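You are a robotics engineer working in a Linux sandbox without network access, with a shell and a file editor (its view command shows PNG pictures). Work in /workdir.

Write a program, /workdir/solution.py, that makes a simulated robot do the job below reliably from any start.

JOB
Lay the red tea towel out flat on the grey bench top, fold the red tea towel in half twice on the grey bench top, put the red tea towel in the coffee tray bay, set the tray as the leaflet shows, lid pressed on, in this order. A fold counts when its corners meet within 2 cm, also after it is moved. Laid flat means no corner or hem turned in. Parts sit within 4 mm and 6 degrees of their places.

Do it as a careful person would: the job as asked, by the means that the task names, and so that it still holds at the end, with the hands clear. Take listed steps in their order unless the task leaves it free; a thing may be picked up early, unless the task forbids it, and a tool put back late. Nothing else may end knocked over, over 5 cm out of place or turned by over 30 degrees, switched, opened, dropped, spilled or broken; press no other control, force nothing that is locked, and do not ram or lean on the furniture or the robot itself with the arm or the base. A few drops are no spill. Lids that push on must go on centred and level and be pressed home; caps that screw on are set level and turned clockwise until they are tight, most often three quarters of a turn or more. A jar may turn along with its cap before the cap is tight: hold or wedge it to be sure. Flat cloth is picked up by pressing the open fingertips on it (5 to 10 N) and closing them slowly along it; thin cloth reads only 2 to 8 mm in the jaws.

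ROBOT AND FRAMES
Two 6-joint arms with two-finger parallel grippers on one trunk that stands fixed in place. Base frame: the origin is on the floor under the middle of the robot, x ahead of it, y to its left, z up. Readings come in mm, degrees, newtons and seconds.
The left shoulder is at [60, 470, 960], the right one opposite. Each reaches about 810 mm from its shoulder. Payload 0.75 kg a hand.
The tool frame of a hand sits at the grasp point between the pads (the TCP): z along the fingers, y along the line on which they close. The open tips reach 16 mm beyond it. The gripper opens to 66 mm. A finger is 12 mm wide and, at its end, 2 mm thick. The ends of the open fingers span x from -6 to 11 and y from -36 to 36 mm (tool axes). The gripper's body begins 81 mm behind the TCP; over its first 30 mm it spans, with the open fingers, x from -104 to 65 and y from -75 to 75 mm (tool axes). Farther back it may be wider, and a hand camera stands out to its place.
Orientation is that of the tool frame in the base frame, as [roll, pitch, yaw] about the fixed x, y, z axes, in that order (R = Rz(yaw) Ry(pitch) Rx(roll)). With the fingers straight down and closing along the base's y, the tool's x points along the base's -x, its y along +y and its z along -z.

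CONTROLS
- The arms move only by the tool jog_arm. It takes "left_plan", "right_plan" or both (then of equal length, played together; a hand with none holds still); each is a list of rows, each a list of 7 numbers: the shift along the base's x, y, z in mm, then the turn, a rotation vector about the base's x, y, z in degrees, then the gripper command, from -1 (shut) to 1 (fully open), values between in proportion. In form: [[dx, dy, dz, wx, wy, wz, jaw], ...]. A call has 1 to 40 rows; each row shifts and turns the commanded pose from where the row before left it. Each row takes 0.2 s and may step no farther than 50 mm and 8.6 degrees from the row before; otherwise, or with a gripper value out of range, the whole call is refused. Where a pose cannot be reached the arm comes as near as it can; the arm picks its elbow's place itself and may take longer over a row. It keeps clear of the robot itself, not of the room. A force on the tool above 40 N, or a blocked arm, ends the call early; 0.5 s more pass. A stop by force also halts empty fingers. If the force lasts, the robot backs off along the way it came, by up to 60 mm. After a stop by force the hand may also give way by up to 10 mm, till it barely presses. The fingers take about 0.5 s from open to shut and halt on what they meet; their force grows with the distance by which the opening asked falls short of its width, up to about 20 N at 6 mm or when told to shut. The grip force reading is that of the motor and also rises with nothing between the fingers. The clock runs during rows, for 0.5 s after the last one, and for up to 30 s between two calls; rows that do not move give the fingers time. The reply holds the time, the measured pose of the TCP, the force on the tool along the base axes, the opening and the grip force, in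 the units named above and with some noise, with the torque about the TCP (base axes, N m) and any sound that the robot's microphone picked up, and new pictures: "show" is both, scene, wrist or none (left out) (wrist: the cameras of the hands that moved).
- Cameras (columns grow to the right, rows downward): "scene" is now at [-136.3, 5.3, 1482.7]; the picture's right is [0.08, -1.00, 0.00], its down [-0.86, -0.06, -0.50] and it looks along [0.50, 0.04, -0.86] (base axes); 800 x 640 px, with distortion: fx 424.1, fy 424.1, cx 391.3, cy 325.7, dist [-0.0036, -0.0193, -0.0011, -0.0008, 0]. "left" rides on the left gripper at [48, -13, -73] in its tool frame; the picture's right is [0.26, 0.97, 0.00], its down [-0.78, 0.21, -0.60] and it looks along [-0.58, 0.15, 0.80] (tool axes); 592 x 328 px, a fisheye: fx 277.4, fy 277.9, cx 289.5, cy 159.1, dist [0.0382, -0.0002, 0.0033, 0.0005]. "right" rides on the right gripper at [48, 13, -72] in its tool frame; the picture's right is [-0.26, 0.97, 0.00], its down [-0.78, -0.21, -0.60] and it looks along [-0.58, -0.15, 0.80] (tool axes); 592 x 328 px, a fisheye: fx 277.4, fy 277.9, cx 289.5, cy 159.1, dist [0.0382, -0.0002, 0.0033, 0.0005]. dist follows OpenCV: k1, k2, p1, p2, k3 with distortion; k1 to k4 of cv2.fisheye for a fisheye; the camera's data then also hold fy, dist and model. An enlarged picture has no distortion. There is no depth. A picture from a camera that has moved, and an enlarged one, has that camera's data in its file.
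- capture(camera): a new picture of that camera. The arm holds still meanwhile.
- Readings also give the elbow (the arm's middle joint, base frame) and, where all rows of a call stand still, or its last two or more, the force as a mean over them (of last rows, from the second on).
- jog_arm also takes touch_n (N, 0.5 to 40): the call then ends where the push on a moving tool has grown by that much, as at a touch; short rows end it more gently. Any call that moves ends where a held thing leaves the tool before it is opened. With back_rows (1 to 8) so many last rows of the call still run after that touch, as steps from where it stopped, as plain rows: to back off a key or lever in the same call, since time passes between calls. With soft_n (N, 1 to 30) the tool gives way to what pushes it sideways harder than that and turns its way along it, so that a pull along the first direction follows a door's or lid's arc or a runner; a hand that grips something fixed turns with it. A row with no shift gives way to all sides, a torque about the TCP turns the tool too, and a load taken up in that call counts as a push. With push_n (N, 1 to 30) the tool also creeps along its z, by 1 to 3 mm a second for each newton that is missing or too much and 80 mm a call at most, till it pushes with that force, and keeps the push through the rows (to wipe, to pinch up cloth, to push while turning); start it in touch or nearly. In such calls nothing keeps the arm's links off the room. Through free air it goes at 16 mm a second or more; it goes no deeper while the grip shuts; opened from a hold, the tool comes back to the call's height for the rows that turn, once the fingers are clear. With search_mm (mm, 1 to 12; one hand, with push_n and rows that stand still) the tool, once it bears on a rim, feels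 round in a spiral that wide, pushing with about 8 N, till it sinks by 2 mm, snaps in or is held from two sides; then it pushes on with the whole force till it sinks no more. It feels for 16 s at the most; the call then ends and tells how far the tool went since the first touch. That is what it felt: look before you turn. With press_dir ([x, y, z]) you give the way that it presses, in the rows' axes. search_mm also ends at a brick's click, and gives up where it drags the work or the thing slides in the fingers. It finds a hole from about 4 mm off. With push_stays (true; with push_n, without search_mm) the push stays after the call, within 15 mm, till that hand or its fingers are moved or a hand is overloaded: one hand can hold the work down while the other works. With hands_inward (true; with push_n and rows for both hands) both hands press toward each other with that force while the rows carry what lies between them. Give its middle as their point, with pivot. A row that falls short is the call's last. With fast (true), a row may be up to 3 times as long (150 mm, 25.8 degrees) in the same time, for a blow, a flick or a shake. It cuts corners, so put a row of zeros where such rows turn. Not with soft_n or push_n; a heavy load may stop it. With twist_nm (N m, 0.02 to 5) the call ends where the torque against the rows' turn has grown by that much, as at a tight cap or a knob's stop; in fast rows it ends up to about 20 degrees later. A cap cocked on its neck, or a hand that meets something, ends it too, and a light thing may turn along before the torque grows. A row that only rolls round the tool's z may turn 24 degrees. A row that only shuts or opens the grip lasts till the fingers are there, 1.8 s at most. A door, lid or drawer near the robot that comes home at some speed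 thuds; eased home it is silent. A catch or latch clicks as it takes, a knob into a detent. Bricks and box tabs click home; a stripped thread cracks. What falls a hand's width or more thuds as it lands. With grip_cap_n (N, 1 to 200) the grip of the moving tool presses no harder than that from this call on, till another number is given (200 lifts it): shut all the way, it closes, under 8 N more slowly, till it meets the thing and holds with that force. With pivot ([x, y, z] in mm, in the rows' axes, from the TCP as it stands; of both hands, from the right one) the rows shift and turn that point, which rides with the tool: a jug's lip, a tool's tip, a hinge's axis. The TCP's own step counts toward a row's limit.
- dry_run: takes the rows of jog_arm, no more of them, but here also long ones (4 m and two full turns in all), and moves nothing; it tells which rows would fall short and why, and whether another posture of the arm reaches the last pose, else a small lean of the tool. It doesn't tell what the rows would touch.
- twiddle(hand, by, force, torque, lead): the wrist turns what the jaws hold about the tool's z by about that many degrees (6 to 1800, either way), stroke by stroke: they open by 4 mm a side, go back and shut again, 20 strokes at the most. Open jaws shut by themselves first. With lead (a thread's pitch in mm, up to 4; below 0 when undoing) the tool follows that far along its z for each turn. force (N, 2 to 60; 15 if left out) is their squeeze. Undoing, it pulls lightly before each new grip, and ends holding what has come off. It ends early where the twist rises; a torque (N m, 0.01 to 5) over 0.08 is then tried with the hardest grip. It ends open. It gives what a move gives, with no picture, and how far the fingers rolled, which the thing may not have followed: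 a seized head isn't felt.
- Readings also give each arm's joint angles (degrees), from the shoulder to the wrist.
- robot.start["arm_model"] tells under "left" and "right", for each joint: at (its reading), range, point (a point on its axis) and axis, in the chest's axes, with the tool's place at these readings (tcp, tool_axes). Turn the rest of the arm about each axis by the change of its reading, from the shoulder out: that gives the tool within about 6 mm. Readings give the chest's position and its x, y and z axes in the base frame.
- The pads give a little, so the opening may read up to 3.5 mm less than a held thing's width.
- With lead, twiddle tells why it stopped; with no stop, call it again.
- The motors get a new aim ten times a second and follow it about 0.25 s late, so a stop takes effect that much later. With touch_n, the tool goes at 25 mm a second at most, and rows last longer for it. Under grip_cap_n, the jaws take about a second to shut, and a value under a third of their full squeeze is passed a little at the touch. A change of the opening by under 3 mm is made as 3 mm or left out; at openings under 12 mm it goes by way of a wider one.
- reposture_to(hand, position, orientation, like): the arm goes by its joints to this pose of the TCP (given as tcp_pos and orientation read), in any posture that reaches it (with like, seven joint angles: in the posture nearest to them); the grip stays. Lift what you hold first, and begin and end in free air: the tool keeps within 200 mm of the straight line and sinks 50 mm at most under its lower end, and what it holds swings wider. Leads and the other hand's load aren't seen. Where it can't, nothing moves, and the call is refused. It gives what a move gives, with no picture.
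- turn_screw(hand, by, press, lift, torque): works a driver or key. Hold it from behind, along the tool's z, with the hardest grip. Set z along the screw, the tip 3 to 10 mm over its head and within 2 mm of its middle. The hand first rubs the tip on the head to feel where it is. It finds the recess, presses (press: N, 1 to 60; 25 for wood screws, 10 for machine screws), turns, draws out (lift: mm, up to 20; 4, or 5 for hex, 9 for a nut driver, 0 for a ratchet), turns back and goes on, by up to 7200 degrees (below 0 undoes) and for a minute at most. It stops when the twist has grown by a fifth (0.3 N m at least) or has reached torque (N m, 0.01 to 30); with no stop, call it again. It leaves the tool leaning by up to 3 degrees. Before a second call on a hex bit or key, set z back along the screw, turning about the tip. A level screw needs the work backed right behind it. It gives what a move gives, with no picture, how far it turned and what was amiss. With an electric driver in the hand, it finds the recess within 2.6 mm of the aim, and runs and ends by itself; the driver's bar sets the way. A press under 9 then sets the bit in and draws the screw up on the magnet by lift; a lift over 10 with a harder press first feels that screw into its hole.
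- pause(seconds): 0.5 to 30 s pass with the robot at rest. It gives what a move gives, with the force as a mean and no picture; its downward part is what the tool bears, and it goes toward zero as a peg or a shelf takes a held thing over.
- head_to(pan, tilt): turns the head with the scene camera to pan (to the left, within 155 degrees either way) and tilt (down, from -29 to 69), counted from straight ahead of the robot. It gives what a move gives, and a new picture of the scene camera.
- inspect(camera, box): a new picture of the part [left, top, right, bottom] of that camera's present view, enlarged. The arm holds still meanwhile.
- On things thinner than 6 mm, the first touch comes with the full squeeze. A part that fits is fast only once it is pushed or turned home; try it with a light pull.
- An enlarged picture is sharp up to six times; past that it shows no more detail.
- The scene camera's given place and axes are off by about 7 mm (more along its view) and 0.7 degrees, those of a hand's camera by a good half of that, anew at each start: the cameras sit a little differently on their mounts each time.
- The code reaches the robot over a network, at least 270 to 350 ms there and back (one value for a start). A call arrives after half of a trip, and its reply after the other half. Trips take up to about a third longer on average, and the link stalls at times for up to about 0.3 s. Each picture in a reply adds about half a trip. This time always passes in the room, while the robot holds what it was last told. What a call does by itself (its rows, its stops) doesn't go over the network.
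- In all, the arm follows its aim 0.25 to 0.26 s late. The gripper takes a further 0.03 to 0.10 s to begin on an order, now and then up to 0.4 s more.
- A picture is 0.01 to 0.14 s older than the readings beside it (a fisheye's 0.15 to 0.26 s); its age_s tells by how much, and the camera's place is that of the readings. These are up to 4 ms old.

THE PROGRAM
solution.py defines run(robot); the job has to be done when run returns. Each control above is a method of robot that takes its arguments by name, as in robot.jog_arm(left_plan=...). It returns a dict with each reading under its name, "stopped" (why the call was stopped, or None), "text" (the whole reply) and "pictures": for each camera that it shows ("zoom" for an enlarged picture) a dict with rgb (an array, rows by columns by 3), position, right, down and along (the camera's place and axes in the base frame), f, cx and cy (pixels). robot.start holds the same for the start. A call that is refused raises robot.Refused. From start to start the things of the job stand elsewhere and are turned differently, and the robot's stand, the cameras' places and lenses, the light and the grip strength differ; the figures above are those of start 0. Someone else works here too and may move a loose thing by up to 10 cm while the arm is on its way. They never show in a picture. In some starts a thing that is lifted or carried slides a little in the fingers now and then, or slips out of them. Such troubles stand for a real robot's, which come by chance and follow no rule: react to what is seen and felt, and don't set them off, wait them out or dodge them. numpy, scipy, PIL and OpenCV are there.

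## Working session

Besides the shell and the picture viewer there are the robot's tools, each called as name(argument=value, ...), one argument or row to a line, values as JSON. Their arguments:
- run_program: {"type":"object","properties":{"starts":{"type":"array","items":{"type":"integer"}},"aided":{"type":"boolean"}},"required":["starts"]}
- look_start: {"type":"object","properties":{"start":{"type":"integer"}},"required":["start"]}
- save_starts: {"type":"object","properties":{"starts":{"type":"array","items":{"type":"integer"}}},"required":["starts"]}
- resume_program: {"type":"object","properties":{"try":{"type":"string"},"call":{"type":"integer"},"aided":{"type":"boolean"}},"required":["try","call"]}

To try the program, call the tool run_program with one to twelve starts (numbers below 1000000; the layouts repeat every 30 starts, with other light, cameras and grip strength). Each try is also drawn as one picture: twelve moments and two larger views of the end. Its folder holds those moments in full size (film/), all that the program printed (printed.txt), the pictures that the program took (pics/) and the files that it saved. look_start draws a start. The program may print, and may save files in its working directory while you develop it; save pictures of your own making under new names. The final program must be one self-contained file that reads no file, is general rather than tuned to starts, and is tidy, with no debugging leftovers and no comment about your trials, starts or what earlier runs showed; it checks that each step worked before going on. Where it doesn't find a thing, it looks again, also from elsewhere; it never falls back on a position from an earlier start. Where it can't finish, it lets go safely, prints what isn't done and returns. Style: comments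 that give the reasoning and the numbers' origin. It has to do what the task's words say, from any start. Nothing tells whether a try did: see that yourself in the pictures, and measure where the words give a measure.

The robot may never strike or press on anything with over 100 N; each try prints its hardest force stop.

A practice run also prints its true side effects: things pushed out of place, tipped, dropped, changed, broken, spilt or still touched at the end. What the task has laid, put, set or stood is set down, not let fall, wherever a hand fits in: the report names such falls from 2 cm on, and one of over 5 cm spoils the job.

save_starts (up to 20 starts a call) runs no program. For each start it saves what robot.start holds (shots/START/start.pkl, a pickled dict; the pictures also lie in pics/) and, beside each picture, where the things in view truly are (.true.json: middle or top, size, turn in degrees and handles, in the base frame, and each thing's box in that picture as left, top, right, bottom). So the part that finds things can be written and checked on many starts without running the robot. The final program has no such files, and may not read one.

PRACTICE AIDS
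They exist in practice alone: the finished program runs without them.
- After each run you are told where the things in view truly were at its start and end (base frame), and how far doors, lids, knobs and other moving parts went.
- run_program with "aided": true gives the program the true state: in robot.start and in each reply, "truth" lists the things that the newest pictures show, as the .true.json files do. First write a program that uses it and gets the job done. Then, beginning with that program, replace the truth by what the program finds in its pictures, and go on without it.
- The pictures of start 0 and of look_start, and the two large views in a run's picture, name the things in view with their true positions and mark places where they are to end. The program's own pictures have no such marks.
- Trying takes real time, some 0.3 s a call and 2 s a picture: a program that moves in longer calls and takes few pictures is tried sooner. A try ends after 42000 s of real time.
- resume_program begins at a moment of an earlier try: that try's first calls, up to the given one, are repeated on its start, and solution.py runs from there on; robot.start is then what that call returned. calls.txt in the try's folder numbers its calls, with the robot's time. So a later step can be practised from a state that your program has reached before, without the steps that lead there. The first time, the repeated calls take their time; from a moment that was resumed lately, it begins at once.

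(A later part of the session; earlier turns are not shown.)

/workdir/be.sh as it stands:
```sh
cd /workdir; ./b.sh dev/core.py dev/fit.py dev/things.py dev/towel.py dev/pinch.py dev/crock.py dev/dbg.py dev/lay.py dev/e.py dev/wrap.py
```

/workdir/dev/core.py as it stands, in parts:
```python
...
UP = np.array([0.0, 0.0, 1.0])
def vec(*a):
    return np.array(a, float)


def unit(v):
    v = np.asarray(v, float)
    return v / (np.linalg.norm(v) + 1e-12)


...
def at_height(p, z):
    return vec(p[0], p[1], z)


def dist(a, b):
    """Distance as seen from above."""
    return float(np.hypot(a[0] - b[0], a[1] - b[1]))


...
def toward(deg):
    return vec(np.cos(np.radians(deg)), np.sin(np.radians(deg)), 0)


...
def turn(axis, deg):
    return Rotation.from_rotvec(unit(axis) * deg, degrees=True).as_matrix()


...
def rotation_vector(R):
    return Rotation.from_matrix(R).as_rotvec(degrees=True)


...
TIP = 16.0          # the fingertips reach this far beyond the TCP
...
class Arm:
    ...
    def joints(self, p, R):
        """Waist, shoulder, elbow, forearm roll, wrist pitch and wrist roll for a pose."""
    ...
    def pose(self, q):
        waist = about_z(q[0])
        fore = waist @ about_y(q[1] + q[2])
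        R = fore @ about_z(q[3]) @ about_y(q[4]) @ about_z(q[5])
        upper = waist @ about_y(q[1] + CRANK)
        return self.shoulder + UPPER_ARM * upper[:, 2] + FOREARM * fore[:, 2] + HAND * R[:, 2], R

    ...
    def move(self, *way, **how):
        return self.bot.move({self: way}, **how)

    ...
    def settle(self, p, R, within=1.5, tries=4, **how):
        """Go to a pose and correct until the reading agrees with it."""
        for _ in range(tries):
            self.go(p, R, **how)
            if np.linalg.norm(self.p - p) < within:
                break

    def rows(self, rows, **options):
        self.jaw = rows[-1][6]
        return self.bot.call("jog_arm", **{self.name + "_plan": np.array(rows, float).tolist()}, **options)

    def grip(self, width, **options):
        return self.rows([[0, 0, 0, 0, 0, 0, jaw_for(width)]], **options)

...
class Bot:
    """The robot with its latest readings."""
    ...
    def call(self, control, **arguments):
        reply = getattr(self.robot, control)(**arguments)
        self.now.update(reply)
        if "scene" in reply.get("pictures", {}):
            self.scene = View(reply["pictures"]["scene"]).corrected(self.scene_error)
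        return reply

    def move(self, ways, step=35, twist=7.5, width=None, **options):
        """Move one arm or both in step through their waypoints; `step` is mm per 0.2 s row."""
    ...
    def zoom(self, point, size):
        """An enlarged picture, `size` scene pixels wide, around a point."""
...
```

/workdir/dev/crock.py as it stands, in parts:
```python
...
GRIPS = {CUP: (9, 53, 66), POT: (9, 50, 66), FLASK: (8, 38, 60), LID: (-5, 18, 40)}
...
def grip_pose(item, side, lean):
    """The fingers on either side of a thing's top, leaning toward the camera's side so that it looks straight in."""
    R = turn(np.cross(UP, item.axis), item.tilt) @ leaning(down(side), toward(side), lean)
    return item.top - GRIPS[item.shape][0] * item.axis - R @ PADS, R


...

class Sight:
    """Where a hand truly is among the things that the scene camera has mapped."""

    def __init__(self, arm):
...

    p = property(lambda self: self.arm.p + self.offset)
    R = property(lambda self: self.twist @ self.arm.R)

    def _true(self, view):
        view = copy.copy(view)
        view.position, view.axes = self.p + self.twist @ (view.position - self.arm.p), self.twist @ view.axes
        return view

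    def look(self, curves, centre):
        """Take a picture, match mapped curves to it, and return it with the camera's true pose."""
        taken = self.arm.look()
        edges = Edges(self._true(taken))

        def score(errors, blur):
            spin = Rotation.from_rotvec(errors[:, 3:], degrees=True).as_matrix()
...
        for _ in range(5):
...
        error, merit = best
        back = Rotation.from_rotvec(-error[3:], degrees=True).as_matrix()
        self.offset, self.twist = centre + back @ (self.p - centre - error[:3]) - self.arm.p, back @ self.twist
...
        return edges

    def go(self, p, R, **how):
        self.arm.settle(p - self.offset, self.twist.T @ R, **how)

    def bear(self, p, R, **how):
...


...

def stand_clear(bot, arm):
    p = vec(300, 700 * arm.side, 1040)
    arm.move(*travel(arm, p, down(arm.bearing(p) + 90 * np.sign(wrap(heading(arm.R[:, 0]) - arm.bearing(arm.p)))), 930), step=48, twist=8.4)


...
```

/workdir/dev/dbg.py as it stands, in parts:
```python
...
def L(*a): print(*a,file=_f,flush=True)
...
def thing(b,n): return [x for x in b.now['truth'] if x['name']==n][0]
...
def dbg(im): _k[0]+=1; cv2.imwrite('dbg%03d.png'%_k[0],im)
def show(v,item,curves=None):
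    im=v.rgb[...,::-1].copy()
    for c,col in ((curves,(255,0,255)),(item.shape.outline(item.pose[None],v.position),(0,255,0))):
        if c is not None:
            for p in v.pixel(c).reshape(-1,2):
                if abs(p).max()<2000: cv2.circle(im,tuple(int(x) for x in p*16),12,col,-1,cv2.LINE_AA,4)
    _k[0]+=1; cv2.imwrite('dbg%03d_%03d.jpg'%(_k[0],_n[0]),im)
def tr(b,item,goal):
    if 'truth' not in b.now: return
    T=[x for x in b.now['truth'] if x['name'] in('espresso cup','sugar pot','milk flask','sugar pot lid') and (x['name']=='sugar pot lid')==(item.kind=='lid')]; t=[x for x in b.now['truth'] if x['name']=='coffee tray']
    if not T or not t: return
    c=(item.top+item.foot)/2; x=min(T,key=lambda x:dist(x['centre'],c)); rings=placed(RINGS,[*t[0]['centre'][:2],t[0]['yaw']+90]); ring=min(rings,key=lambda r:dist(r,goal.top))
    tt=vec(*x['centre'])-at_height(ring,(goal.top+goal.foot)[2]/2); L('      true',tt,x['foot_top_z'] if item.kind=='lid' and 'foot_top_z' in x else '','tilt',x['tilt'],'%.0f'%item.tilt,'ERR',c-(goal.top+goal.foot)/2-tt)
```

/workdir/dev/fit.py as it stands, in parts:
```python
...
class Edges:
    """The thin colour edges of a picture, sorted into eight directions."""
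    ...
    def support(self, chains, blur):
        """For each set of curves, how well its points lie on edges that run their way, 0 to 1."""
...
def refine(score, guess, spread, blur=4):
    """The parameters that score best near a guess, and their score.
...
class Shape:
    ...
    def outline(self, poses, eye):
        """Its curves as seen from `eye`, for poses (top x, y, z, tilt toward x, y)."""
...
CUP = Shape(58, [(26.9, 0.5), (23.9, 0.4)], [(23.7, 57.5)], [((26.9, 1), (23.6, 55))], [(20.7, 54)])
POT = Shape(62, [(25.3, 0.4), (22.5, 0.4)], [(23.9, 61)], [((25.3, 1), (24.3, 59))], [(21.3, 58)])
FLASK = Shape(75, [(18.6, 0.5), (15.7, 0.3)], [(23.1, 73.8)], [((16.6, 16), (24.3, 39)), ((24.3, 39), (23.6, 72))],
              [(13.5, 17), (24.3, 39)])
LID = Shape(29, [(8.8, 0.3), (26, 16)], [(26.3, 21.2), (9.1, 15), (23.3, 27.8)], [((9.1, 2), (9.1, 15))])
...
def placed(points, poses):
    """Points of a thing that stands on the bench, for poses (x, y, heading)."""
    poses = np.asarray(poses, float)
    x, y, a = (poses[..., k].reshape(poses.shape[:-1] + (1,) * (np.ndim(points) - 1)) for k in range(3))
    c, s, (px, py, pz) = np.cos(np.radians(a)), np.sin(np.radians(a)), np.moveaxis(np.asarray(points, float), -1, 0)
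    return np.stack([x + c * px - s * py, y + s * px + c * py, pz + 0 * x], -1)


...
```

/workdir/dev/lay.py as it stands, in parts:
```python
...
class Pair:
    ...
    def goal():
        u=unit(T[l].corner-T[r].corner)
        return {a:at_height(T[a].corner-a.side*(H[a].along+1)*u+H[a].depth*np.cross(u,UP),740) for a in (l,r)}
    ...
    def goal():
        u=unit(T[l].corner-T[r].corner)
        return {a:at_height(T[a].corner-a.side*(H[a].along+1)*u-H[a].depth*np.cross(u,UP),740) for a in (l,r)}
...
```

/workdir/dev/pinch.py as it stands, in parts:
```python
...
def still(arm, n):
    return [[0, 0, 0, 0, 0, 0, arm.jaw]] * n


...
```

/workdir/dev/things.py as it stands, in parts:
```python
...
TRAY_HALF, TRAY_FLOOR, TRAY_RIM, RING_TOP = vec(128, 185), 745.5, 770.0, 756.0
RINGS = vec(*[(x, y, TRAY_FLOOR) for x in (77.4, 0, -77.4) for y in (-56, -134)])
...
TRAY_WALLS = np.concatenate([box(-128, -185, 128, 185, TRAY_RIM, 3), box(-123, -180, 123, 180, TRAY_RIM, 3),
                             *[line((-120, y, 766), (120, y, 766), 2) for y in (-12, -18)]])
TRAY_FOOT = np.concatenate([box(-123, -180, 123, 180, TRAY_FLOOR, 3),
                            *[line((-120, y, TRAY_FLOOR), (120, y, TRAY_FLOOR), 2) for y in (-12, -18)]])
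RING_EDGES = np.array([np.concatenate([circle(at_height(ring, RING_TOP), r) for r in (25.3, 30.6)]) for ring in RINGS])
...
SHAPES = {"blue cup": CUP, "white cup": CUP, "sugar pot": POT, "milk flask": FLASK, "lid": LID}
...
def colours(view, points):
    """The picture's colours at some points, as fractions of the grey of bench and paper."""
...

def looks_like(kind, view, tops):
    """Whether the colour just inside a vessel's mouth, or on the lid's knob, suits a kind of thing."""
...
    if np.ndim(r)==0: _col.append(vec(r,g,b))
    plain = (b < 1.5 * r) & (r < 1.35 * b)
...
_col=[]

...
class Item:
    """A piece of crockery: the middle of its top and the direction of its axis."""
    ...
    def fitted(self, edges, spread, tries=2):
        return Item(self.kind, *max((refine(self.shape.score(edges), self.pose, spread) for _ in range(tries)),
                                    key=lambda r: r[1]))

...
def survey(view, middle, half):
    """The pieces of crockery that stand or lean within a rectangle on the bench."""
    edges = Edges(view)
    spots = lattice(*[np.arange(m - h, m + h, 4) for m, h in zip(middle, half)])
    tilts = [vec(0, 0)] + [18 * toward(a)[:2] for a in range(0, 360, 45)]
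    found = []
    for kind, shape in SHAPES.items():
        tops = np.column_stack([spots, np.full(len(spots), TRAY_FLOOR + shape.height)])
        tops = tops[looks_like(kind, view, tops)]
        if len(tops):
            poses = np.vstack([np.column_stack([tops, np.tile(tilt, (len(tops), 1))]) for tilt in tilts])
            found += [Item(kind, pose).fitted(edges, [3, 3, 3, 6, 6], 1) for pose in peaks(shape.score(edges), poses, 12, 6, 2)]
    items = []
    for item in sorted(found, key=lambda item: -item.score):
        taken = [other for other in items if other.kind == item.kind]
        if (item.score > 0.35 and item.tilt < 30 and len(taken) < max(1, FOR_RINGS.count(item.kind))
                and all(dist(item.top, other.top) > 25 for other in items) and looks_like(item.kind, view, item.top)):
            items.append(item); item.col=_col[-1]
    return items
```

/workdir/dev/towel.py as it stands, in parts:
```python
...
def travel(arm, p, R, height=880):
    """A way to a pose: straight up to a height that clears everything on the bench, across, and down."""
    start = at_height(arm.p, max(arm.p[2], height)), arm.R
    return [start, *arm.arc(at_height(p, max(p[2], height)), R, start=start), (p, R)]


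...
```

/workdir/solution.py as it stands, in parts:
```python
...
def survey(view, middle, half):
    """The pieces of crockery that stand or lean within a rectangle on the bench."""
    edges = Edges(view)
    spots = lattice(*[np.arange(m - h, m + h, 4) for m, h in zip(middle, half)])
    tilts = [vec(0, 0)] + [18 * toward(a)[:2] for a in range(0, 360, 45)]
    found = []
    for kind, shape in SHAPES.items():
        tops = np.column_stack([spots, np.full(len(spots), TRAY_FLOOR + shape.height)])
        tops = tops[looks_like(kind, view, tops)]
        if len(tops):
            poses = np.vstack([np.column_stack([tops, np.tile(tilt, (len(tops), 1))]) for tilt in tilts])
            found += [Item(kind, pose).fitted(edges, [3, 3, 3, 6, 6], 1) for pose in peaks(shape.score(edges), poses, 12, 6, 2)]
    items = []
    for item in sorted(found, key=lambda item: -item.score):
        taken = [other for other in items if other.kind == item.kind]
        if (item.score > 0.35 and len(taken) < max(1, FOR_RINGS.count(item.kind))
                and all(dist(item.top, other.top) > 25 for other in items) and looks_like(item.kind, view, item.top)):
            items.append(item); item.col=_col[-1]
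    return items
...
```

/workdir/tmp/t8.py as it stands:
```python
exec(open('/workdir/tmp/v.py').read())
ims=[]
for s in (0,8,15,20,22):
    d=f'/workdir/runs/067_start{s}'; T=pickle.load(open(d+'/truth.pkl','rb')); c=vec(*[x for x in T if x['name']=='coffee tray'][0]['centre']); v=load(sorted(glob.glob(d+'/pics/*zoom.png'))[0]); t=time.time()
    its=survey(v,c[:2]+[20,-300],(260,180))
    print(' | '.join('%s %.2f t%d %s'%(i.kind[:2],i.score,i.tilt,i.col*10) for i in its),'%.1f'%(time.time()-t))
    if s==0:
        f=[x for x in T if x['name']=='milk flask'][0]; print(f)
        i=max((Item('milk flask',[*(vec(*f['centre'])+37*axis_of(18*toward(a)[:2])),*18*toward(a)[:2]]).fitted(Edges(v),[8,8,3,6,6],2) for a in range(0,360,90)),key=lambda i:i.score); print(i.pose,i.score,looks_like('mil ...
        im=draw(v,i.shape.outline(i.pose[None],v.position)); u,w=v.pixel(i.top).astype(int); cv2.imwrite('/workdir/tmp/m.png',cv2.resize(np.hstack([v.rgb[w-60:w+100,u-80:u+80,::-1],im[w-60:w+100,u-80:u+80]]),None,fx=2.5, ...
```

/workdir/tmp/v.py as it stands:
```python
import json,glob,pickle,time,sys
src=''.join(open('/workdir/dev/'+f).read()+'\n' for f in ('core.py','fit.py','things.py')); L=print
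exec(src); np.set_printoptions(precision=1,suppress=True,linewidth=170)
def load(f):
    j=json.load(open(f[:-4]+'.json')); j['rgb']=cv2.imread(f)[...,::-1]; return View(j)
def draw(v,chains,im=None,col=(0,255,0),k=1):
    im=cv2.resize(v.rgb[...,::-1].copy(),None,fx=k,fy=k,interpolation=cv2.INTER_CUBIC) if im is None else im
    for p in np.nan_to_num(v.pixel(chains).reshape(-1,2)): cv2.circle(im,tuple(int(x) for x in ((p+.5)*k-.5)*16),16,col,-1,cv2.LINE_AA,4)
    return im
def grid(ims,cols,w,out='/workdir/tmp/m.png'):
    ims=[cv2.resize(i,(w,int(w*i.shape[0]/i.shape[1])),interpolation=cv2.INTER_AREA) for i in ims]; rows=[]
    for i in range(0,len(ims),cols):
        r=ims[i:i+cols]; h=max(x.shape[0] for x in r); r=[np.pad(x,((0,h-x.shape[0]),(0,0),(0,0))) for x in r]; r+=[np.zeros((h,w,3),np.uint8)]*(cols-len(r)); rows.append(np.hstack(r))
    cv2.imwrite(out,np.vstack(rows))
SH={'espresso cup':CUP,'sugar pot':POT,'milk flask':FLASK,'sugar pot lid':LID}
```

View /workdir/tmp/m.png

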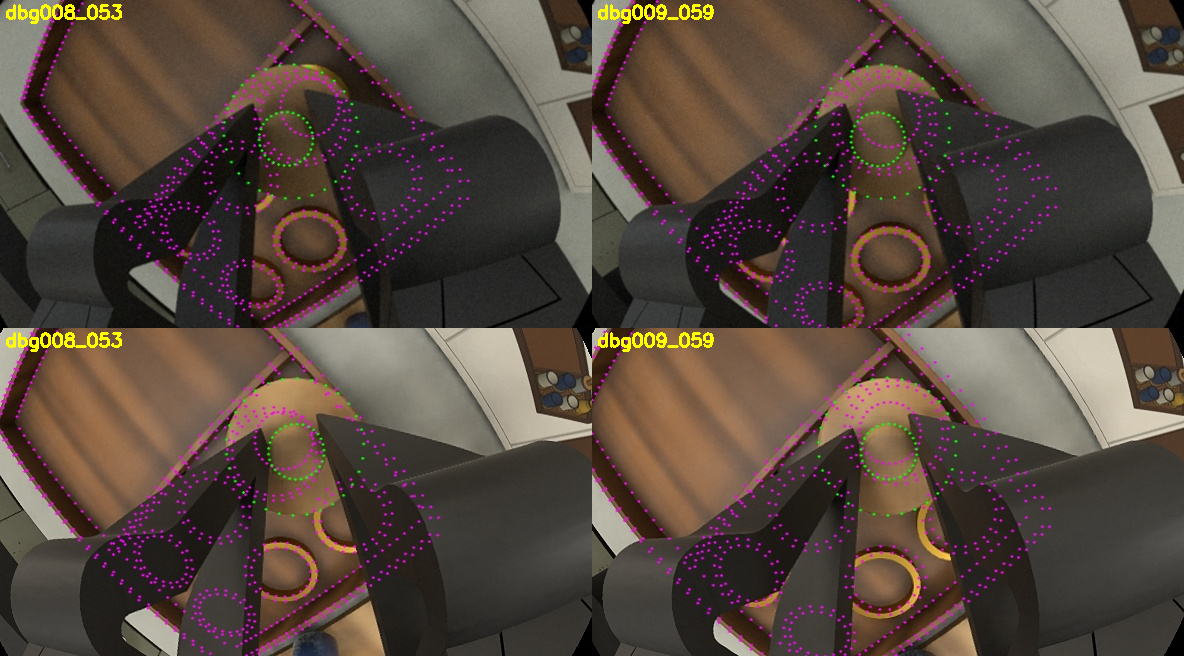

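```bash
cd /workdir && python3 - <<'EOF'
s=open('dev/crock.py').read()
a=s.index("class Sight:")
b=s.index("def stand_clear")
s=s[:a]+'''class Sight:
    """Where a hand truly is among the things that the scene camera has mapped."""

    def __init__(self, arm):
        self.arm, self.offset, self.twist = arm, np.zeros(3), np.eye(3)
        self.doubt = vec(12, 12, 8, 3, 3, 3)

    p = property(lambda self: self.arm.p + self.offset)
    R = property(lambda self: self.twist @ self.arm.R)

    def _true(self, view):
        view = copy.copy(view)
        view.position, view.axes = self.p + self.twist @ (view.position - self.arm.p), self.twist @ view.axes
        return view

    def look(self, curves, centre):
        """Take a picture, match mapped curves to it, and return it with the camera's true pose."""
        taken = self.arm.look()
        edges = Edges(self._true(taken))

        def score(errors, blur):
            spin = Rotation.from_rotvec(errors[:, 3:], degrees=True).as_matrix()
            moved = (curves - centre) @ spin.swapaxes(1, 2)[:, None] + centre + errors[:, None, None, :3]
            return edges.support(moved, blur) - 0.003 * ((errors / self.doubt) ** 2).sum(1)
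        best = refine(score, np.zeros(6), self.doubt, self.doubt[0])
        for _ in range(5):
            best = max(best, refine(score, best[0], np.minimum(self.doubt, (2, 2, 5, 2, 2, 0.7)), 2), key=lambda r: r[1])
        error, merit = best
        back = Rotation.from_rotvec(-error[3:], degrees=True).as_matrix()
        self.offset, self.twist = centre + back @ (self.p - centre - error[:3]) - self.arm.p, back @ self.twist
        self.doubt, edges.view = vec(2, 2, 2, 0.6, 0.6, 0.6), self._true(taken)
        L('   sight %.2f'%merit,self.offset,rotation_vector(self.twist))
        return edges

    def go(self, p, R, **how):
        self.arm.settle(p - self.offset, self.twist.T @ R, **how)

    def bear(self, p, R, **how):
        self.arm.bear(p - self.offset, self.twist.T @ R, **how)


def put(bot, arm, held, goal, side, lean, tray, others):
    """Carry the held piece over its place, line it up by both cameras, and lower it in. False if it was lost."""
    shape, sight = goal.shape, Sight(arm)
    depth, width, opening = GRIPS[shape]
    over = max([TRAY_RIM] + [other.top[2] for other in others]) + 16 + shape.height - depth
    p, R = grip_pose(goal, side, lean)
    arm.move(*travel(arm, at_height(p, over), R, over), step=22, twist=6)
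    inside = [other for other in others if min(dist(ring, other.foot) for ring in placed(RINGS, tray)) < 10]
    free = [edges for ring, edges in zip(RINGS, RING_EDGES) if all(dist(placed(ring, tray), other.foot) > 30 for other in inside)]
    curves = np.concatenate([placed(np.concatenate([TRAY_WALLS, TRAY_FOOT, *free]), tray)]
                            + [other.shape.outline(other.pose[None], sight.p + 80 * UP)[0] for other in inside])
    entry = 8 if shape is LID else RING_TOP - TRAY_FLOOR

    def line_up(rise, shift=0):
        edges = sight.look(curves, goal.foot)
        item = goal.moved(sight.p + sight.R @ held[0], sight.R @ held[1]); g=item.pose
        item = item.fitted(edges, [2.5, 2.5, 2.5, 3, 3], 3); show(edges.view,item,curves); h=item
        if rise < entry + 10:
            aside = item.fitted(Edges(bot.zoom(item.top - 20 * UP, 110)), [1.2, 1.2, 1.2, 2, 2], 3)
            item = Item(item.kind, (item.pose + aside.pose) / 2); L('   hand %.2f scene %.2f'%(h.score,aside.score),h.pose-g,aside.pose-h.pose); tr(bot,item,goal)
        held[:] = (item.top - sight.p) @ sight.R, item.axis @ sight.R
        R = turn(np.cross(item.axis, UP), item.tilt) @ sight.R
        p = goal.top - R @ held[0] + shift
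        sight.go(at_height(p, max(sight.p[2], p[2] + rise)), R, tries=1, step=12)
        sight.go(p + rise * UP, R, within=1.0, tries=3, step=12)
        return p, R

    line_up(entry + 16)
    for attempt in range(6):
        if arm.width < width - 8:
            return False
        p, R = line_up(entry + 5, 2.2 * (attempt > 1) * toward(90 * attempt))
        sight.bear(p - 2 * UP, R, step=4, touch_n=11); L(_n[0],'  down',sight.p-p,arm.force); bot.call('capture',camera='scene'); tr(bot,goal.moved(sight.p + sight.R @ held[0], sight.R @ held[1]),goal)
        if sight.p[2] - p[2] < (7 if shape is LID else 5):
            break
        sight.go(at_height(sight.p, p[2] + entry + 10), R, tries=2, step=8)
    arm.grip(width + 10)
    if shape is LID:
        arm.go(arm.p + 30 * UP, step=12)
        arm.grip(0)
        p = goal.top - min((sight.R @ vec(x, 0, TIP) for x in (0, 8)), key=lambda tip: tip[2])
        sight.go(p + 7 * UP, R, step=8); bot.call('capture',camera='scene'); tr(bot,goal,goal)
        r=arm.rows(still(arm, 25), push_n=28, press_dir=[0, 0, -1]); L('   press',sight.p-p,arm.force); bot.zoom(goal.top,110); tr(bot,goal,goal)
        arm.press = 20
    arm.go(arm.p + 60 * UP, step=12)
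    return True


'''+s[b:]
open('dev/crock.py','w').write(s)
s=open('dev/things.py').read()
a=s.index("def looks_like"); b=s.index("_col=[]")
s=s[:a]+'''def looks_like(kind, view, tops):
    """Whether the colour just inside a vessel's mouth, or on the lid's knob, suits a kind of thing."""
    aside = {CUP: 18, POT: 18, FLASK: 9, LID: 4}[SHAPES[kind]] * unit(np.cross(UP, np.reshape(tops, (-1, 3)).mean(0) - view.position))
    seen = colours(view, np.stack([tops + aside, tops - aside]))
    r, g, b = np.moveaxis(seen.min(0) if kind == "milk flask" else seen.mean(0), -1, 0)
    if np.ndim(r)==0: _col.append(vec(r,g,b))
    plain = (b < 1.5 * r) & (r < 1.35 * b)
    return {"blue cup": b >= 1.5 * r, "white cup": plain & (g > 0.42), "sugar pot": plain & (g <= 0.42),
            "milk flask": (b < 0.5 * g) & (r < 1.45 * g), "lid": (r > 1.25 * b) & (b > 0.45 * g)}[kind]
'''+s[b:]
s=s.replace("if (item.score > 0.35 and len(taken)","if (item.score > 0.35 and item.tilt < 30 and len(taken)")
open('dev/things.py','w').write(s)
s=open('dev/dbg.py').read()
s=s.replace("L('      true',tt,","L('      true',tt,x['foot_top_z'] if item.kind=='lid' and 'foot_top_z' in x else '',")
open('dev/dbg.py','w').write(s)
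EOF
python3 tmp/t8.py | cut -c1-260 | grep -o "mi .*\|^\[.*"; ./be.sh
```

```text
mi 0.47 t16 [8.2 6.6 2.9] 2.6
[ 626.5 -204.3  814.7   16.3   -0.1] 0.4834645092487335 True [7.9 6.3 2.5]
mi 0.46 t19 [7.9 6.6 2.6] 2.5
mi 0.47 t1 [6.1 4.6 0.9] 2.6
mi 0.43 t2 [5.5 4.1 0.8] 2.5
mi 0.46 t2 [4.9 3.6 0.7] 2.3
built
```

run_program(
  starts=[8,0,15,22,3,11],
  aided=true,
)

```text
start 8: the program ran to its end; ended at 314 s after 181 calls; force stops 0; side effects: none; picture: runs/071_start8/film.png
truly, at the start (base frame, mm): red tea towel middle [406.0, 372.0, 760.0], its own corners [[417.0, 431.0, 741.0], [490.0, 313.0, 759.0], [400.0, 327.0, 794.0], [354.0, 485.0, 741.0]], 26% lying open; grey bench top top [625.0, 60.0, 740.0], turned -90.0 degrees; coffee tray bay top [445.0, 33.0, 745.0], turned -90.0 degrees; espresso cup middle [315.0, -298.0, 777.0], turned -90.0 degrees; espresso cup middle [402.0, -279.0, 777.0], turned -177.0 degrees; espresso cup middle [311.0, -395.0, 777.0], turned -123.0 degrees; espresso cup middle [399.0, -382.0, 777.0], turned -90.0 degrees; sugar pot middle [483.0, -298.0, 779.0], turned -90.0 degrees; milk flask middle [616.0, -301.0, 782.0], turned -84.0 degrees; sugar pot lid middle [546.0, -425.0, 760.0], turned -144.0 degrees; coffee tray middle [445.0, -50.0, 755.0], turned -90.0 degrees; crockery board middle [435.0, -340.0, 744.0], turned -90.0 degrees
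truly, at the end (base frame, mm): red tea towel middle [406.0, 372.0, 760.0], its own corners [[417.0, 431.0, 741.0], [490.0, 313.0, 759.0], [400.0, 327.0, 794.0], [354.0, 485.0, 741.0]], 26% lying open; grey bench top top [625.0, 60.0, 740.0], turned -90.0 degrees; coffee tray bay top [445.0, 34.0, 745.0], turned -90.0 degrees; espresso cup middle [315.0, -298.0, 777.0], turned -90.0 degrees; espresso cup middle [402.0, -279.0, 777.0], turned -177.0 degrees; espresso cup middle [311.0, -395.0, 777.0], turned -123.0 degrees; espresso cup middle [399.0, -382.0, 777.0], turned -90.0 degrees; sugar pot middle [522.0, -105.0, 777.0], turned -71.0 degrees; milk flask middle [616.0, -301.0, 782.0], turned -84.0 degrees; sugar pot lid middle [525.0, -103.0, 821.0], turned -109.0 degrees

start 0: the program ran to its end; ended at 271 s after 172 calls; force stops 0; side effects: none; picture: runs/071_start0/film.png
truly, at the start (base frame, mm): red tea towel middle [454.0, 464.0, 760.0], its own corners [[468.0, 531.0, 741.0], [540.0, 422.0, 748.0], [477.0, 410.0, 784.0], [369.0, 550.0, 741.0]], 27% lying open; grey bench top top [625.0, 160.0, 740.0], turned -90.0 degrees; coffee tray bay top [445.0, 133.0, 745.0], turned -90.0 degrees; espresso cup middle [314.0, -205.0, 777.0], turned -88.0 degrees; espresso cup middle [398.0, -202.0, 777.0], turned -88.0 degrees; espresso cup middle [584.0, -310.0, 777.0], turned 0.0 degrees; espresso cup middle [396.0, -332.0, 775.0], turned -52.0 degrees; sugar pot middle [482.0, -199.0, 779.0], turned -88.0 degrees; milk flask middle [617.0, -209.0, 782.0], turned -23.0 degrees; sugar pot lid middle [485.0, -283.0, 762.0], turned -88.0 degrees; coffee tray middle [445.0, 50.0, 755.0], turned -90.0 degrees
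truly, at the end (base frame, mm): red tea towel middle [454.0, 464.0, 760.0], its own corners [[468.0, 531.0, 741.0], [540.0, 422.0, 748.0], [477.0, 410.0, 784.0], [369.0, 550.0, 741.0]], 27% lying open; grey bench top top [625.0, 160.0, 740.0], turned -90.0 degrees; coffee tray bay top [446.0, 133.0, 745.0], turned -90.0 degrees; espresso cup middle [314.0, -205.0, 777.0], turned -88.0 degrees; espresso cup middle [398.0, -202.0, 777.0], turned -88.0 degrees; espresso cup middle [584.0, -310.0, 777.0], turned 0.0 degrees; espresso cup middle [396.0, -332.0, 775.0], turned -52.0 degrees; sugar pot middle [518.0, -25.0, 784.0], turned -87.0 degrees; milk flask middle [617.0, -209.0, 782.0], turned -23.0 degrees; sugar pot lid middle [485.0, -283.0, 762.0], turned -88.0 degrees

start 15: the program ran to its end; ended at 455 s after 248 calls; force stops 1, the hardest at 40 N; side effects: none; picture: runs/071_start15/film.png
truly, at the start (base frame, mm): red tea towel middle [351.0, 300.0, 763.0], its own corners [[370.0, 366.0, 744.0], [452.0, 273.0, 756.0], [357.0, 255.0, 799.0], [272.0, 388.0, 741.0]], 28% lying open; grey bench top top [625.0, 10.0, 740.0], turned -90.0 degrees; coffee tray bay top [445.0, -17.0, 745.0], turned -90.0 degrees; espresso cup middle [321.0, -344.0, 777.0], turned -92.0 degrees; espresso cup middle [414.0, -377.0, 777.0], turned -96.0 degrees; espresso cup middle [595.0, -468.0, 777.0], turned 25.0 degrees; espresso cup middle [367.0, -477.0, 774.0], turned 23.0 degrees; sugar pot middle [516.0, -355.0, 779.0], turned 158.0 degrees; milk flask middle [603.0, -350.0, 786.0], turned 72.0 degrees; sugar pot lid middle [457.0, -475.0, 760.0], turned -9.0 degrees; coffee tray middle [445.0, -100.0, 755.0], turned -90.0 degrees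; crockery board middle [440.0, -391.0, 744.0], turned -92.0 degrees; leaflet middle [762.0, -189.0, 873.0], turned -89.0 degrees
truly, at the end (base frame, mm): red tea towel middle [351.0, 300.0, 763.0], its own corners [[370.0, 366.0, 744.0], [452.0, 273.0, 756.0], [357.0, 255.0, 799.0], [272.0, 388.0, 741.0]], 28% lying open; grey bench top top [625.0, 10.0, 740.0], turned -90.0 degrees; coffee tray bay top [445.0, -16.0, 745.0], turned -90.0 degrees; espresso cup middle [445.0, -233.0, 775.0], turned -86.0 degrees; espresso cup middle [444.0, -157.0, 775.0], turned -69.0 degrees; espresso cup middle [368.0, -233.0, 775.0], turned 60.0 degrees; espresso cup middle [368.0, -155.0, 775.0], turned 105.0 degrees; sugar pot middle [522.0, -157.0, 777.0], turned -177.0 degrees; milk flask middle [522.0, -233.0, 784.0], turned 92.0 degrees; sugar pot lid middle [522.0, -157.0, 816.0], turned 28.0 degrees

start 22: the program ran to its end; ended at 493 s after 272 calls; force stops 0; side effects: none; picture: runs/071_start22/film.png
truly, at the start (base frame, mm): red tea towel middle [472.0, 441.0, 764.0], its own corners [[480.0, 488.0, 741.0], [540.0, 373.0, 750.0], [431.0, 395.0, 817.0], [456.0, 562.0, 741.0]], 26% lying open; grey bench top top [625.0, 110.0, 740.0], turned -90.0 degrees; coffee tray bay top [445.0, 83.0, 745.0], turned -90.0 degrees; espresso cup middle [332.0, -251.0, 777.0], turned -86.0 degrees; espresso cup middle [416.0, -246.0, 777.0], turned -86.0 degrees; espresso cup middle [345.0, -379.0, 775.0], turned -104.0 degrees; espresso cup middle [421.0, -330.0, 777.0], turned -86.0 degrees; sugar pot middle [500.0, -240.0, 779.0], turned -86.0 degrees; milk flask middle [607.0, -265.0, 786.0], turned 61.0 degrees; sugar pot lid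 middle [590.0, -363.0, 760.0], turned 55.0 degrees; crockery board middle [454.0, -285.0, 744.0], turned -86.0 degrees; coffee tray middle [445.0, 0.0, 755.0], turned -90.0 degrees
truly, at the end (base frame, mm): red tea towel middle [472.0, 441.0, 764.0], its own corners [[480.0, 488.0, 741.0], [540.0, 373.0, 750.0], [431.0, 395.0, 817.0], [456.0, 562.0, 741.0]], 26% lying open; grey bench top top [625.0, 110.0, 740.0], turned -90.0 degrees; coffee tray bay top [445.0, 84.0, 745.0], turned -90.0 degrees; espresso cup middle [446.0, -135.0, 775.0], turned -84.0 degrees; espresso cup middle [444.0, -55.0, 775.0], turned -71.0 degrees; espresso cup middle [367.0, -134.0, 775.0], turned -71.0 degrees; espresso cup middle [367.0, -56.0, 775.0], turned -54.0 degrees; sugar pot middle [521.0, -56.0, 777.0], turned -69.0 degrees; milk flask middle [523.0, -134.0, 784.0], turned 76.0 degrees; sugar pot lid middle [521.0, -56.0, 816.0], turned 88.0 degrees

start 3: the program ran to its end; ended at 535 s after 317 calls; force stops 0; side effects: none; picture: runs/071_start3/film.png
truly, at the start (base frame, mm): red tea towel middle [438.0, 255.0, 762.0], its own corners [[495.0, 318.0, 759.0], [527.0, 190.0, 765.0], [367.0, 120.0, 741.0], [398.0, 354.0, 742.0]], 29% lying open; grey bench top top [625.0, -40.0, 740.0], turned -90.0 degrees; coffee tray bay top [445.0, -67.0, 745.0], turned -90.0 degrees; espresso cup middle [338.0, -392.0, 777.0], turned -92.0 degrees; espresso cup middle [422.0, -396.0, 777.0], turned -92.0 degrees; espresso cup middle [337.0, -486.0, 777.0], turned -120.0 degrees; espresso cup middle [419.0, -480.0, 777.0], turned -92.0 degrees; sugar pot middle [506.0, -399.0, 779.0], turned -92.0 degrees; milk flask middle [600.0, -443.0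, 786.0], turned -97.0 degrees; sugar pot lid middle [503.0, -483.0, 762.0], turned -92.0 degrees; coffee tray middle [445.0, -150.0, 755.0], turned -90.0 degrees; crockery board middle [456.0, -439.0, 744.0], turned -92.0 degrees; leaflet middle [759.0, -237.0, 873.0], turned -91.0 degrees
truly, at the end (base frame, mm): red tea towel middle [438.0, 255.0, 762.0], its own corners [[495.0, 318.0, 759.0], [527.0, 190.0, 765.0], [367.0, 120.0, 741.0], [398.0, 354.0, 742.0]], 29% lying open; grey bench top top [625.0, -40.0, 740.0], turned -90.0 degrees; coffee tray bay top [445.0, -67.0, 745.0], turned -90.0 degrees; espresso cup middle [444.0, -283.0, 775.0], turned -83.0 degrees; espresso cup middle [444.0, -207.0, 775.0], turned -69.0 degrees; espresso cup middle [367.0, -283.0, 775.0], turned -81.0 degrees; espresso cup middle [368.0, -206.0, 775.0], turned -45.0 degrees; sugar pot middle [523.0, -206.0, 777.0], turned -70.0 degrees; milk flask middle [522.0, -284.0, 784.0], turned -77.0 degrees; sugar pot lid middle [523.0, -206.0, 817.0], turned -51.0 degrees; crockery board middle [456.0, -439.0, 744.0], turned -92.0 degrees

start 11: the program ran to its end; ended at 110 s after 56 calls; force stops 0; side effects: none; picture: runs/071_start11/film.png
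truly, at the start (base frame, mm): red tea towel middle [463.0, 347.0, 761.0], its own corners [[455.0, 422.0, 741.0], [562.0, 357.0, 761.0], [490.0, 294.0, 781.0], [375.0, 415.0, 741.0]], 26% lying open; grey bench top top [625.0, 110.0, 740.0], turned -90.0 degrees; coffee tray bay top [445.0, 83.0, 745.0], turned -90.0 degrees; espresso cup middle [315.0, -248.0, 777.0], turned -90.0 degrees; espresso cup middle [399.0, -248.0, 777.0], turned -90.0 degrees; espresso cup middle [315.0, -332.0, 777.0], turned -90.0 degrees; espresso cup middle [399.0, -332.0, 777.0], turned -90.0 degrees; sugar pot middle [483.0, -248.0, 779.0], turned -90.0 degrees; milk flask middle [592.0, -292.0, 786.0], turned -24.0 degrees; sugar pot lid middle [475.0, -372.0, 761.0], turned -86.0 degrees; coffee tray middle [445.0, 0.0, 755.0], turned -90.0 degrees; crockery board middle [435.0, -290.0, 744.0], turned -90.0 degrees
truly, at the end (base frame, mm): red tea towel middle [463.0, 347.0, 761.0], its own corners [[455.0, 422.0, 741.0], [562.0, 357.0, 761.0], [490.0, 294.0, 781.0], [375.0, 415.0, 741.0]], 26% lying open; grey bench top top [625.0, 110.0, 740.0], turned -90.0 degrees; coffee tray bay top [445.0, 84.0, 745.0], turned -90.0 degrees; espresso cup middle [315.0, -248.0, 777.0], turned -90.0 degrees; espresso cup middle [399.0, -248.0, 777.0], turned -90.0 degrees; espresso cup middle [315.0, -332.0, 777.0], turned -90.0 degrees; espresso cup middle [399.0, -332.0, 777.0], turned -90.0 degrees; sugar pot middle [521.0, -56.0, 777.0], turned -74.0 degrees; milk flask middle [592.0, -292.0, 786.0], turned -24.0 degrees; sugar pot lid middle [474.0, -371.0, 761.0], turned -91.0 degrees
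```

```bash
cd /workdir && for s in 8 0 11; do echo "#### $s"; cut -c1-130 runs/071_start$s/log.txt | sed 's/  */ /g' | sed 's/=====.*//' | grep -v "^tray\|^scene\|plan cost" | head -48; done
```

```text
#### 8
8 sugar pot 
 item 0.62 [ 503.4 -304. 808.8 -1. 0.6]
 plan [17.6 20. 40.5 56.7]
 first 0.58 [-20.3 9.5 3.3 1. -1.7] [-2.7 2.7 8.1 -0. -0.3 0.6]
 second 0.58 [-0.4 -2.7 0. 0.2 0.8]
 at grip [-0. 0.4 -0. ]
20 gripped 38.4 r p [ 479.3 -303. 801.4] F [-2.6 0.6 1.8] w 49.0 32.0
 sight 0.31 [21.3 -5.7 -1.8] [-0.6 -0.3 4.1]
 sight 0.27 [20.9 -4.7 -1.6] [-0.7 -0.3 4.2]
 hand 0.53 scene 0.31 [ 0.2 -0.1 -0.1 -0.1 0.3] [-0.5 -0.2 -0.6 -0.9 0.7]
 true [-1.4 0. 24.5] tilt 0 1 ERR [1. 0.3 0.7]
 STOP 33 stopped in row 7 (right hand): the force on the tool changed by as much as was asked; the commanded 
33 down [4.2 2.5 9.6] [-0.8 -0.5 1. ]
 true [ 4.6 3. 10.5] tilt 3 1 ERR [ 0.1 -0.2 -0.8]
 sight 0.26 [20.9 -4.4 -1.4] [-0.7 -0.4 4.2]
 hand 0.55 scene 0.33 [-0.4 -0. 0.5 -1.3 -0.7] [-0.6 -0.1 -0.6 -1.1 0.4]
 true [ 6.6 5. 26.5] tilt 2 2 ERR [0.4 0.1 1.2]
 STOP 42 stopped in row 6 (right hand): the force on the tool changed by as much as was asked; the commanded 
42 down [ 3.1 3.5 10.3] [-0.1 0.2 1.1]
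 true [ 2.6 4. 10.5] tilt 1 1 ERR [ 0.8 -0.2 -0.1]
 sight 0.27 [20.5 -4.6 -1.5] [-0.6 -0.4 4.3]
 hand 0.55 scene 0.28 [0.4 0.5 1.5 0.7 0.1] [ 0.5 -0.3 0.4 -0.9 0.1]
 true [ 4.6 4. 22.5] tilt 0 0 ERR [ 0.1 -0. 0.1]
 STOP 51 stopped in row 5 (right hand): the force on the tool changed by as much as was asked; the commanded 
51 down [-0.8 1.4 11.8] [0. 1. 0.9]
 true [-3.4 1. 10.5] tilt 0 0 ERR [0.5 0.5 1.4]
 sight 0.26 [20.3 -4.6 -1.5] [-0.4 -0.5 4.4]
 hand 0.53 scene 0.30 [-0.5 -0. -0.3 0.6 0.3] [-0.2 0.2 -0.3 -0.7 0.8]
 true [-5.4 -1. 19.5] tilt 1 1 ERR [0.4 0.5 0.4]
61 down [0.6 1.8 1.5] [ 0.3 -0.2 4.3]
 true [0.6 0. 0.5] tilt 0 1 ERR [ 0.1 -0.3 1.1]
 RESULT 0.63 [ 0.4 -0.2 1.4 -0.5 0.2]
68 lid 
 item 0.55 [ 562.2 -434.5 776. -0.9 -17.9]
 plan [17.6 20. 24. 56.7]
 first 0.65 [-14.8 7.8 1.1 1.8 -0.7] [-2.1 2.2 8.6 -0. -0.2 0.6]
 second 0.40 [-0.6 -3.5 -0.5 -1.7 -1. ]
 at grip [0.3 0.3 1.8]
79 gripped 132.6 r p [ 543.6 -434.3 781.2] F [0.1 0.1 2.5] w 18.0 32.5
 sight 0.21 [14.6 -4.8 0.8] [-1. -1. 3.5]
 sight 0.21 [14.3 -4.7 0.9] [-0.9 -1.3 3.7]
 hand 0.39 scene 0.22 [ 0.4 0.2 -0.6 -0.4 0.9] [ 1.2 0.5 1.4 0.6 -0.6]
 true [ 5.6 1. 20.8] [820.0, 850.0] tilt 1 1 ERR [-4.9 0.3 3.1]
91 down [3.1 2.1 9.3] [-0.4 -0.8 8.8]
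 true [7.6 1. 6.8] [803.0, 840.0] tilt 6 1 ERR [-4.1 1.3 2.6]
 sight 0.20 [13.6 -5.1 0.6] [-1. -1.4 3.7]
 hand 0.38 scene 0.24 [ 0.8 -0.2 1.2 -0.4 4.5] [ 1.6 0.8 2. -2.9 -0.1]
 true [10.6 2. 21.8] [818.0, 854.0] tilt 5 5 ERR [-5. 0.2 2.2]
#### 0
8 sugar pot 
 item 0.61 [ 481.6 -197.2 806.9 -0.4 -0.2]
 plan [17.4 25. 52.9 65.6]
 first 0.53 [ 2.7 -3. 6.8 0.8 -2.1] [-0.3 3.9 -4.8 -0.1 -0.1 0.4]
 second 0.51 [ 0.5 -1.9 -0.3 -0.3 0.7]
 at grip [ 1. -1.7 0.1]
18 gripped 37.4 r p [ 484.5 -207.8 803.1] F [-0.3 0.4 3. ] w 49.4 19.6
 sight 0.26 [-4.1 5.6 -1.3] [-2.6 -1.4 1.8]
 sight 0.26 [-4.4 5.1 -2.7] [-2.2 -1. 2.2]
 hand 0.51 scene 0.34 [-0.4 0. 0.4 -0. -0.1] [-0.9 0. -0.9 -0.5 -0.4]
 true [-1.4 1. 22.5] tilt 1 1 ERR [ 0.2 -0.9 1.7]
30 down [ 0.3 -0.8 5. ] [-1.4 -0.4 0.5]
 true [ 0.6 -1. 3.5] tilt 0 0 ERR [-0.2 0.4 1.6]
 sight 0.29 [-4.2 4.7 -3.5] [-2.1 -0.8 2.1]
 hand 0.51 scene 0.33 [ 0.3 -1. 0.7 -0.3 -0.1] [ 0.6 -0. -1.3 -0.2 -0.5]
 true [-1.4 -4. 14.5] tilt 0 0 ERR [ 0.8 -0.7 -0.4]
40 down [ 2. 2.8 10.3] [1.7 0.2 8.8]
 true [ 1.6 5. 10.5] tilt 2 1 ERR [ 0.6 -1.8 -0.1]
 sight 0.25 [-4. 4.5 -3.5] [-2.3 -0.8 1.9]
 hand 0.45 scene 0.26 [-0.1 -1.6 0.5 -2.4 -6.2] [-0.3 0.3 -0.3 -0.7 -0.5]
 true [ 3.6 5. 25.5] tilt 7 7 ERR [ 0.4 -0.3 0.9]
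 STOP 50 stopped in row 2 (right hand): the force on the tool changed by as much as was asked; the commanded 
50 down [-0.6 -0.6 9.2] [10.2 8.4 1.4]
 true [-3.4 -2. 10.5] tilt 3 0 ERR [ 0.6 1.4 -1.3]
 sight 0.28 [-2.8 2.8 -2.6] [-2.2 -0.7 1.3]
 hand 0.52 scene 0.26 [-0.2 0.4 1.4 1.3 1.3] [-0.5 -1.3 -0.4 -1.7 -1.8]
 true [-3.4 -3. 22.5] tilt 2 1 ERR [ 0.2 -1.3 0.1]
 STOP 60 stopped in row 5 (right hand): the force on the tool changed by as much as was asked; the commanded 
60 down [-0.5 0.1 7.6] [-2.4 -2.5 -1.3]
 true [-1.4 -1. 6.5] tilt 0 0 ERR [ 0.8 -1.1 1.1]
 sight 0.27 [-2.9 2.7 -2.9] [-2.2 -0.7 1.2]
 hand 0.48 scene 0.30 [-0.5 -0.3 0. -1. -2.3] [-0.9 0.7 0.3 -0.6 0.8]
 true [-0.4 -1. 21.5] tilt 2 2 ERR [ 0.2 -0.5 0.1]
 67 right hand out of reach, approached as far as the arm can: row 1 (row 1: joint 2 at its end (1 is at the shoulder); short b
 68 right hand out of reach, approached as far as the arm can: row 2 (row 2: joint 2 at its end (1 is at the shoulder); short b
 STOP 69 stopped in row 6 (right hand): the force on the tool changed by as much as was asked; the commanded 
 69 right hand out of reach, approached as far as the arm can: row 6 (row 6: joint 2 at its end (1 is at the shoulder); short b
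69 down [ 1.1 -5.5 17.9] [-8.9 -8.3 0.6]
 true [ 4.6 -8. 17.5] tilt 1 1 ERR [-1.1 2.6 0.4]
 sight 0.25 [-1.4 -1.4 -1.3] [-2.5 -0.8 0.8]
 hand 0.45 scene 0.28 [-0.1 -0.4 -1.8 1.2 -0.5] [ 0.2 -0.7 0.5 1.3 0.4]
 true [ 4.6 -7. 32.5] tilt 1 1 ERR [-0.1 -0.4 1.1]
 76 right hand out of reach, approached as far as the arm can: row 1 (row 1: joint 2 at its end (1 is at the shoulder); short b
 78 right hand out of reach, approached as far as the arm can: row 1 (row 1: joint 2 at its end (1 is at the shoulder); short b
 STOP 79 stopped in row 6 (right hand): the force on the tool changed by as much as was asked; the commanded 
 79 right hand out of reach, approached as far as the arm can: row 5 (row 5: joint 2 at its end (1 is at the shoulder); short b
79 down [ 1.4 -6.9 6.9] [2.7 2. 0.2]
 true [-0.4 -1. 6.5] tilt 2 0 ERR [ 1.9 -3.7 0.4]
#### 11
8 sugar pot 
 item 0.59 [ 484.4 -243.1 809.8 -1. -0.3]
 plan [17.6 20. 48.1 62. ]
 first 0.58 [-1.4 -2.6 0.6 0.2 1.6] [ 2.7 4.6 -0.2 -0.1 -0. 0.4]
 second 0.54 [-1.5 0.8 -0.8 0.3 0.6]
 at grip [-3.1 -1.5 -2. ]
18 gripped 36.5 r p [ 475.7 -246.9 797.4] F [-0.2 -0.1 2. ] w 49.0 33.0
 sight 0.30 [5.5 2.3 0.9] [0.9 1.5 0.2]
 sight 0.26 [5.7 2.4 0.4] [ 0.9 1.5 -0.2]
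 hand 0.55 scene 0.37 [ 0.3 -0.4 -0.2 -0.1 0.1] [-0.8 -0.6 0. -1.3 -0.7]
 true [ 1.6 0. 25.5] tilt 1 1 ERR [0.6 0.2 0.5]
31 down [-0.8 -0.5 1. ] [-4.2 -3.6 4.5]
 true [-1.4 0. 0.5] tilt 0 0 ERR [ 0.5 -0.5 0.5]
 RESULT 0.64 [-1.1 -0.7 0.4 -1.2 -0.3]
38 lid 
 item 0.39 [ 473.2 -370.8 775.5 -0.9 -21.9]
 plan [17.6 20. 33.5 62. ]
 first 0.58 [-3.1 -6.3 -1.8 2.3 3. ] [ 3. 4.6 -0.2 -0.1 0. 0.3]
 second 0.52 [-0.8 1.9 -1.2 -0.3 -0.4]
 at grip [1.6 0.7 1.3]
48 gripped 90.6 r p [ 474.2 -373.3 782.3] F [-0.5 0.2 6.6] w 0.0 25.5
 RESULT 0.17 [-1.9 1.4 -0.4 9.5 -1.6]
54 lid 
not found
55 lid 
not found
56 lid 
not found
FAILED
```

```bash
cd /workdir && d=runs/071_start11; ls $d/pics | grep png | tail -12 | tr '\n' ' '; python3 tmp/mont.py tmp/m.png 3 520 $(ls $d/dbg*.jpg | tail -3 | head -2) $(ls $d/pics/*right.png | tail -1) $(ls $d/pics/*zoom.png | tail -6 | head -1) $(ls $d/pics/*zoom.png | tail -1)
cat > dev/e_play.py <<'EOF'
def run(robot):
    b=Bot(robot); a=b.right
    a.go(a.p+40*UP,step=10)
    L(b.now['text'][:700])
    c=a.joints(a.p,a.R); L('q',c)
    def mv(dq):
        p0,R0=a.pose(c); c[:]=c+dq; p1,R1=a.pose(c)
        a.rows([[*((p1-p0)/2),*(rotation_vector(R1@R0.T)/2),a.jaw]]*2)
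    s=vec(1,1,1,1,1,1)
    mv(-1.5*s); mv(1.5*s); q0=a.joints(a.p,a.R); c0=c.copy()
    np.set_printoptions(precision=2)
    for d in [-.3]*7+[.3]*7+[-1.5,1.5,-1.7,1.5,-1.5,1.8,.1,.1,.1,.1]:
        mv(d*s); L('%.1f'%(c-c0)[0],a.joints(a.p,a.R)-q0)
EOF
./b.sh dev/core.py dev/fit.py dev/things.py dev/towel.py dev/pinch.py dev/crock.py dev/dbg.py dev/e_play.py dev/wrap.py
```

```text
047_zoom.png 048_zoom.png 049_zoom.png 053_right.png 054_right.png 056_right.png 060_right.png 066_zoom.png 067_zoom.png 069_zoom.png 070_zoom.png 071_zoom.png built
```

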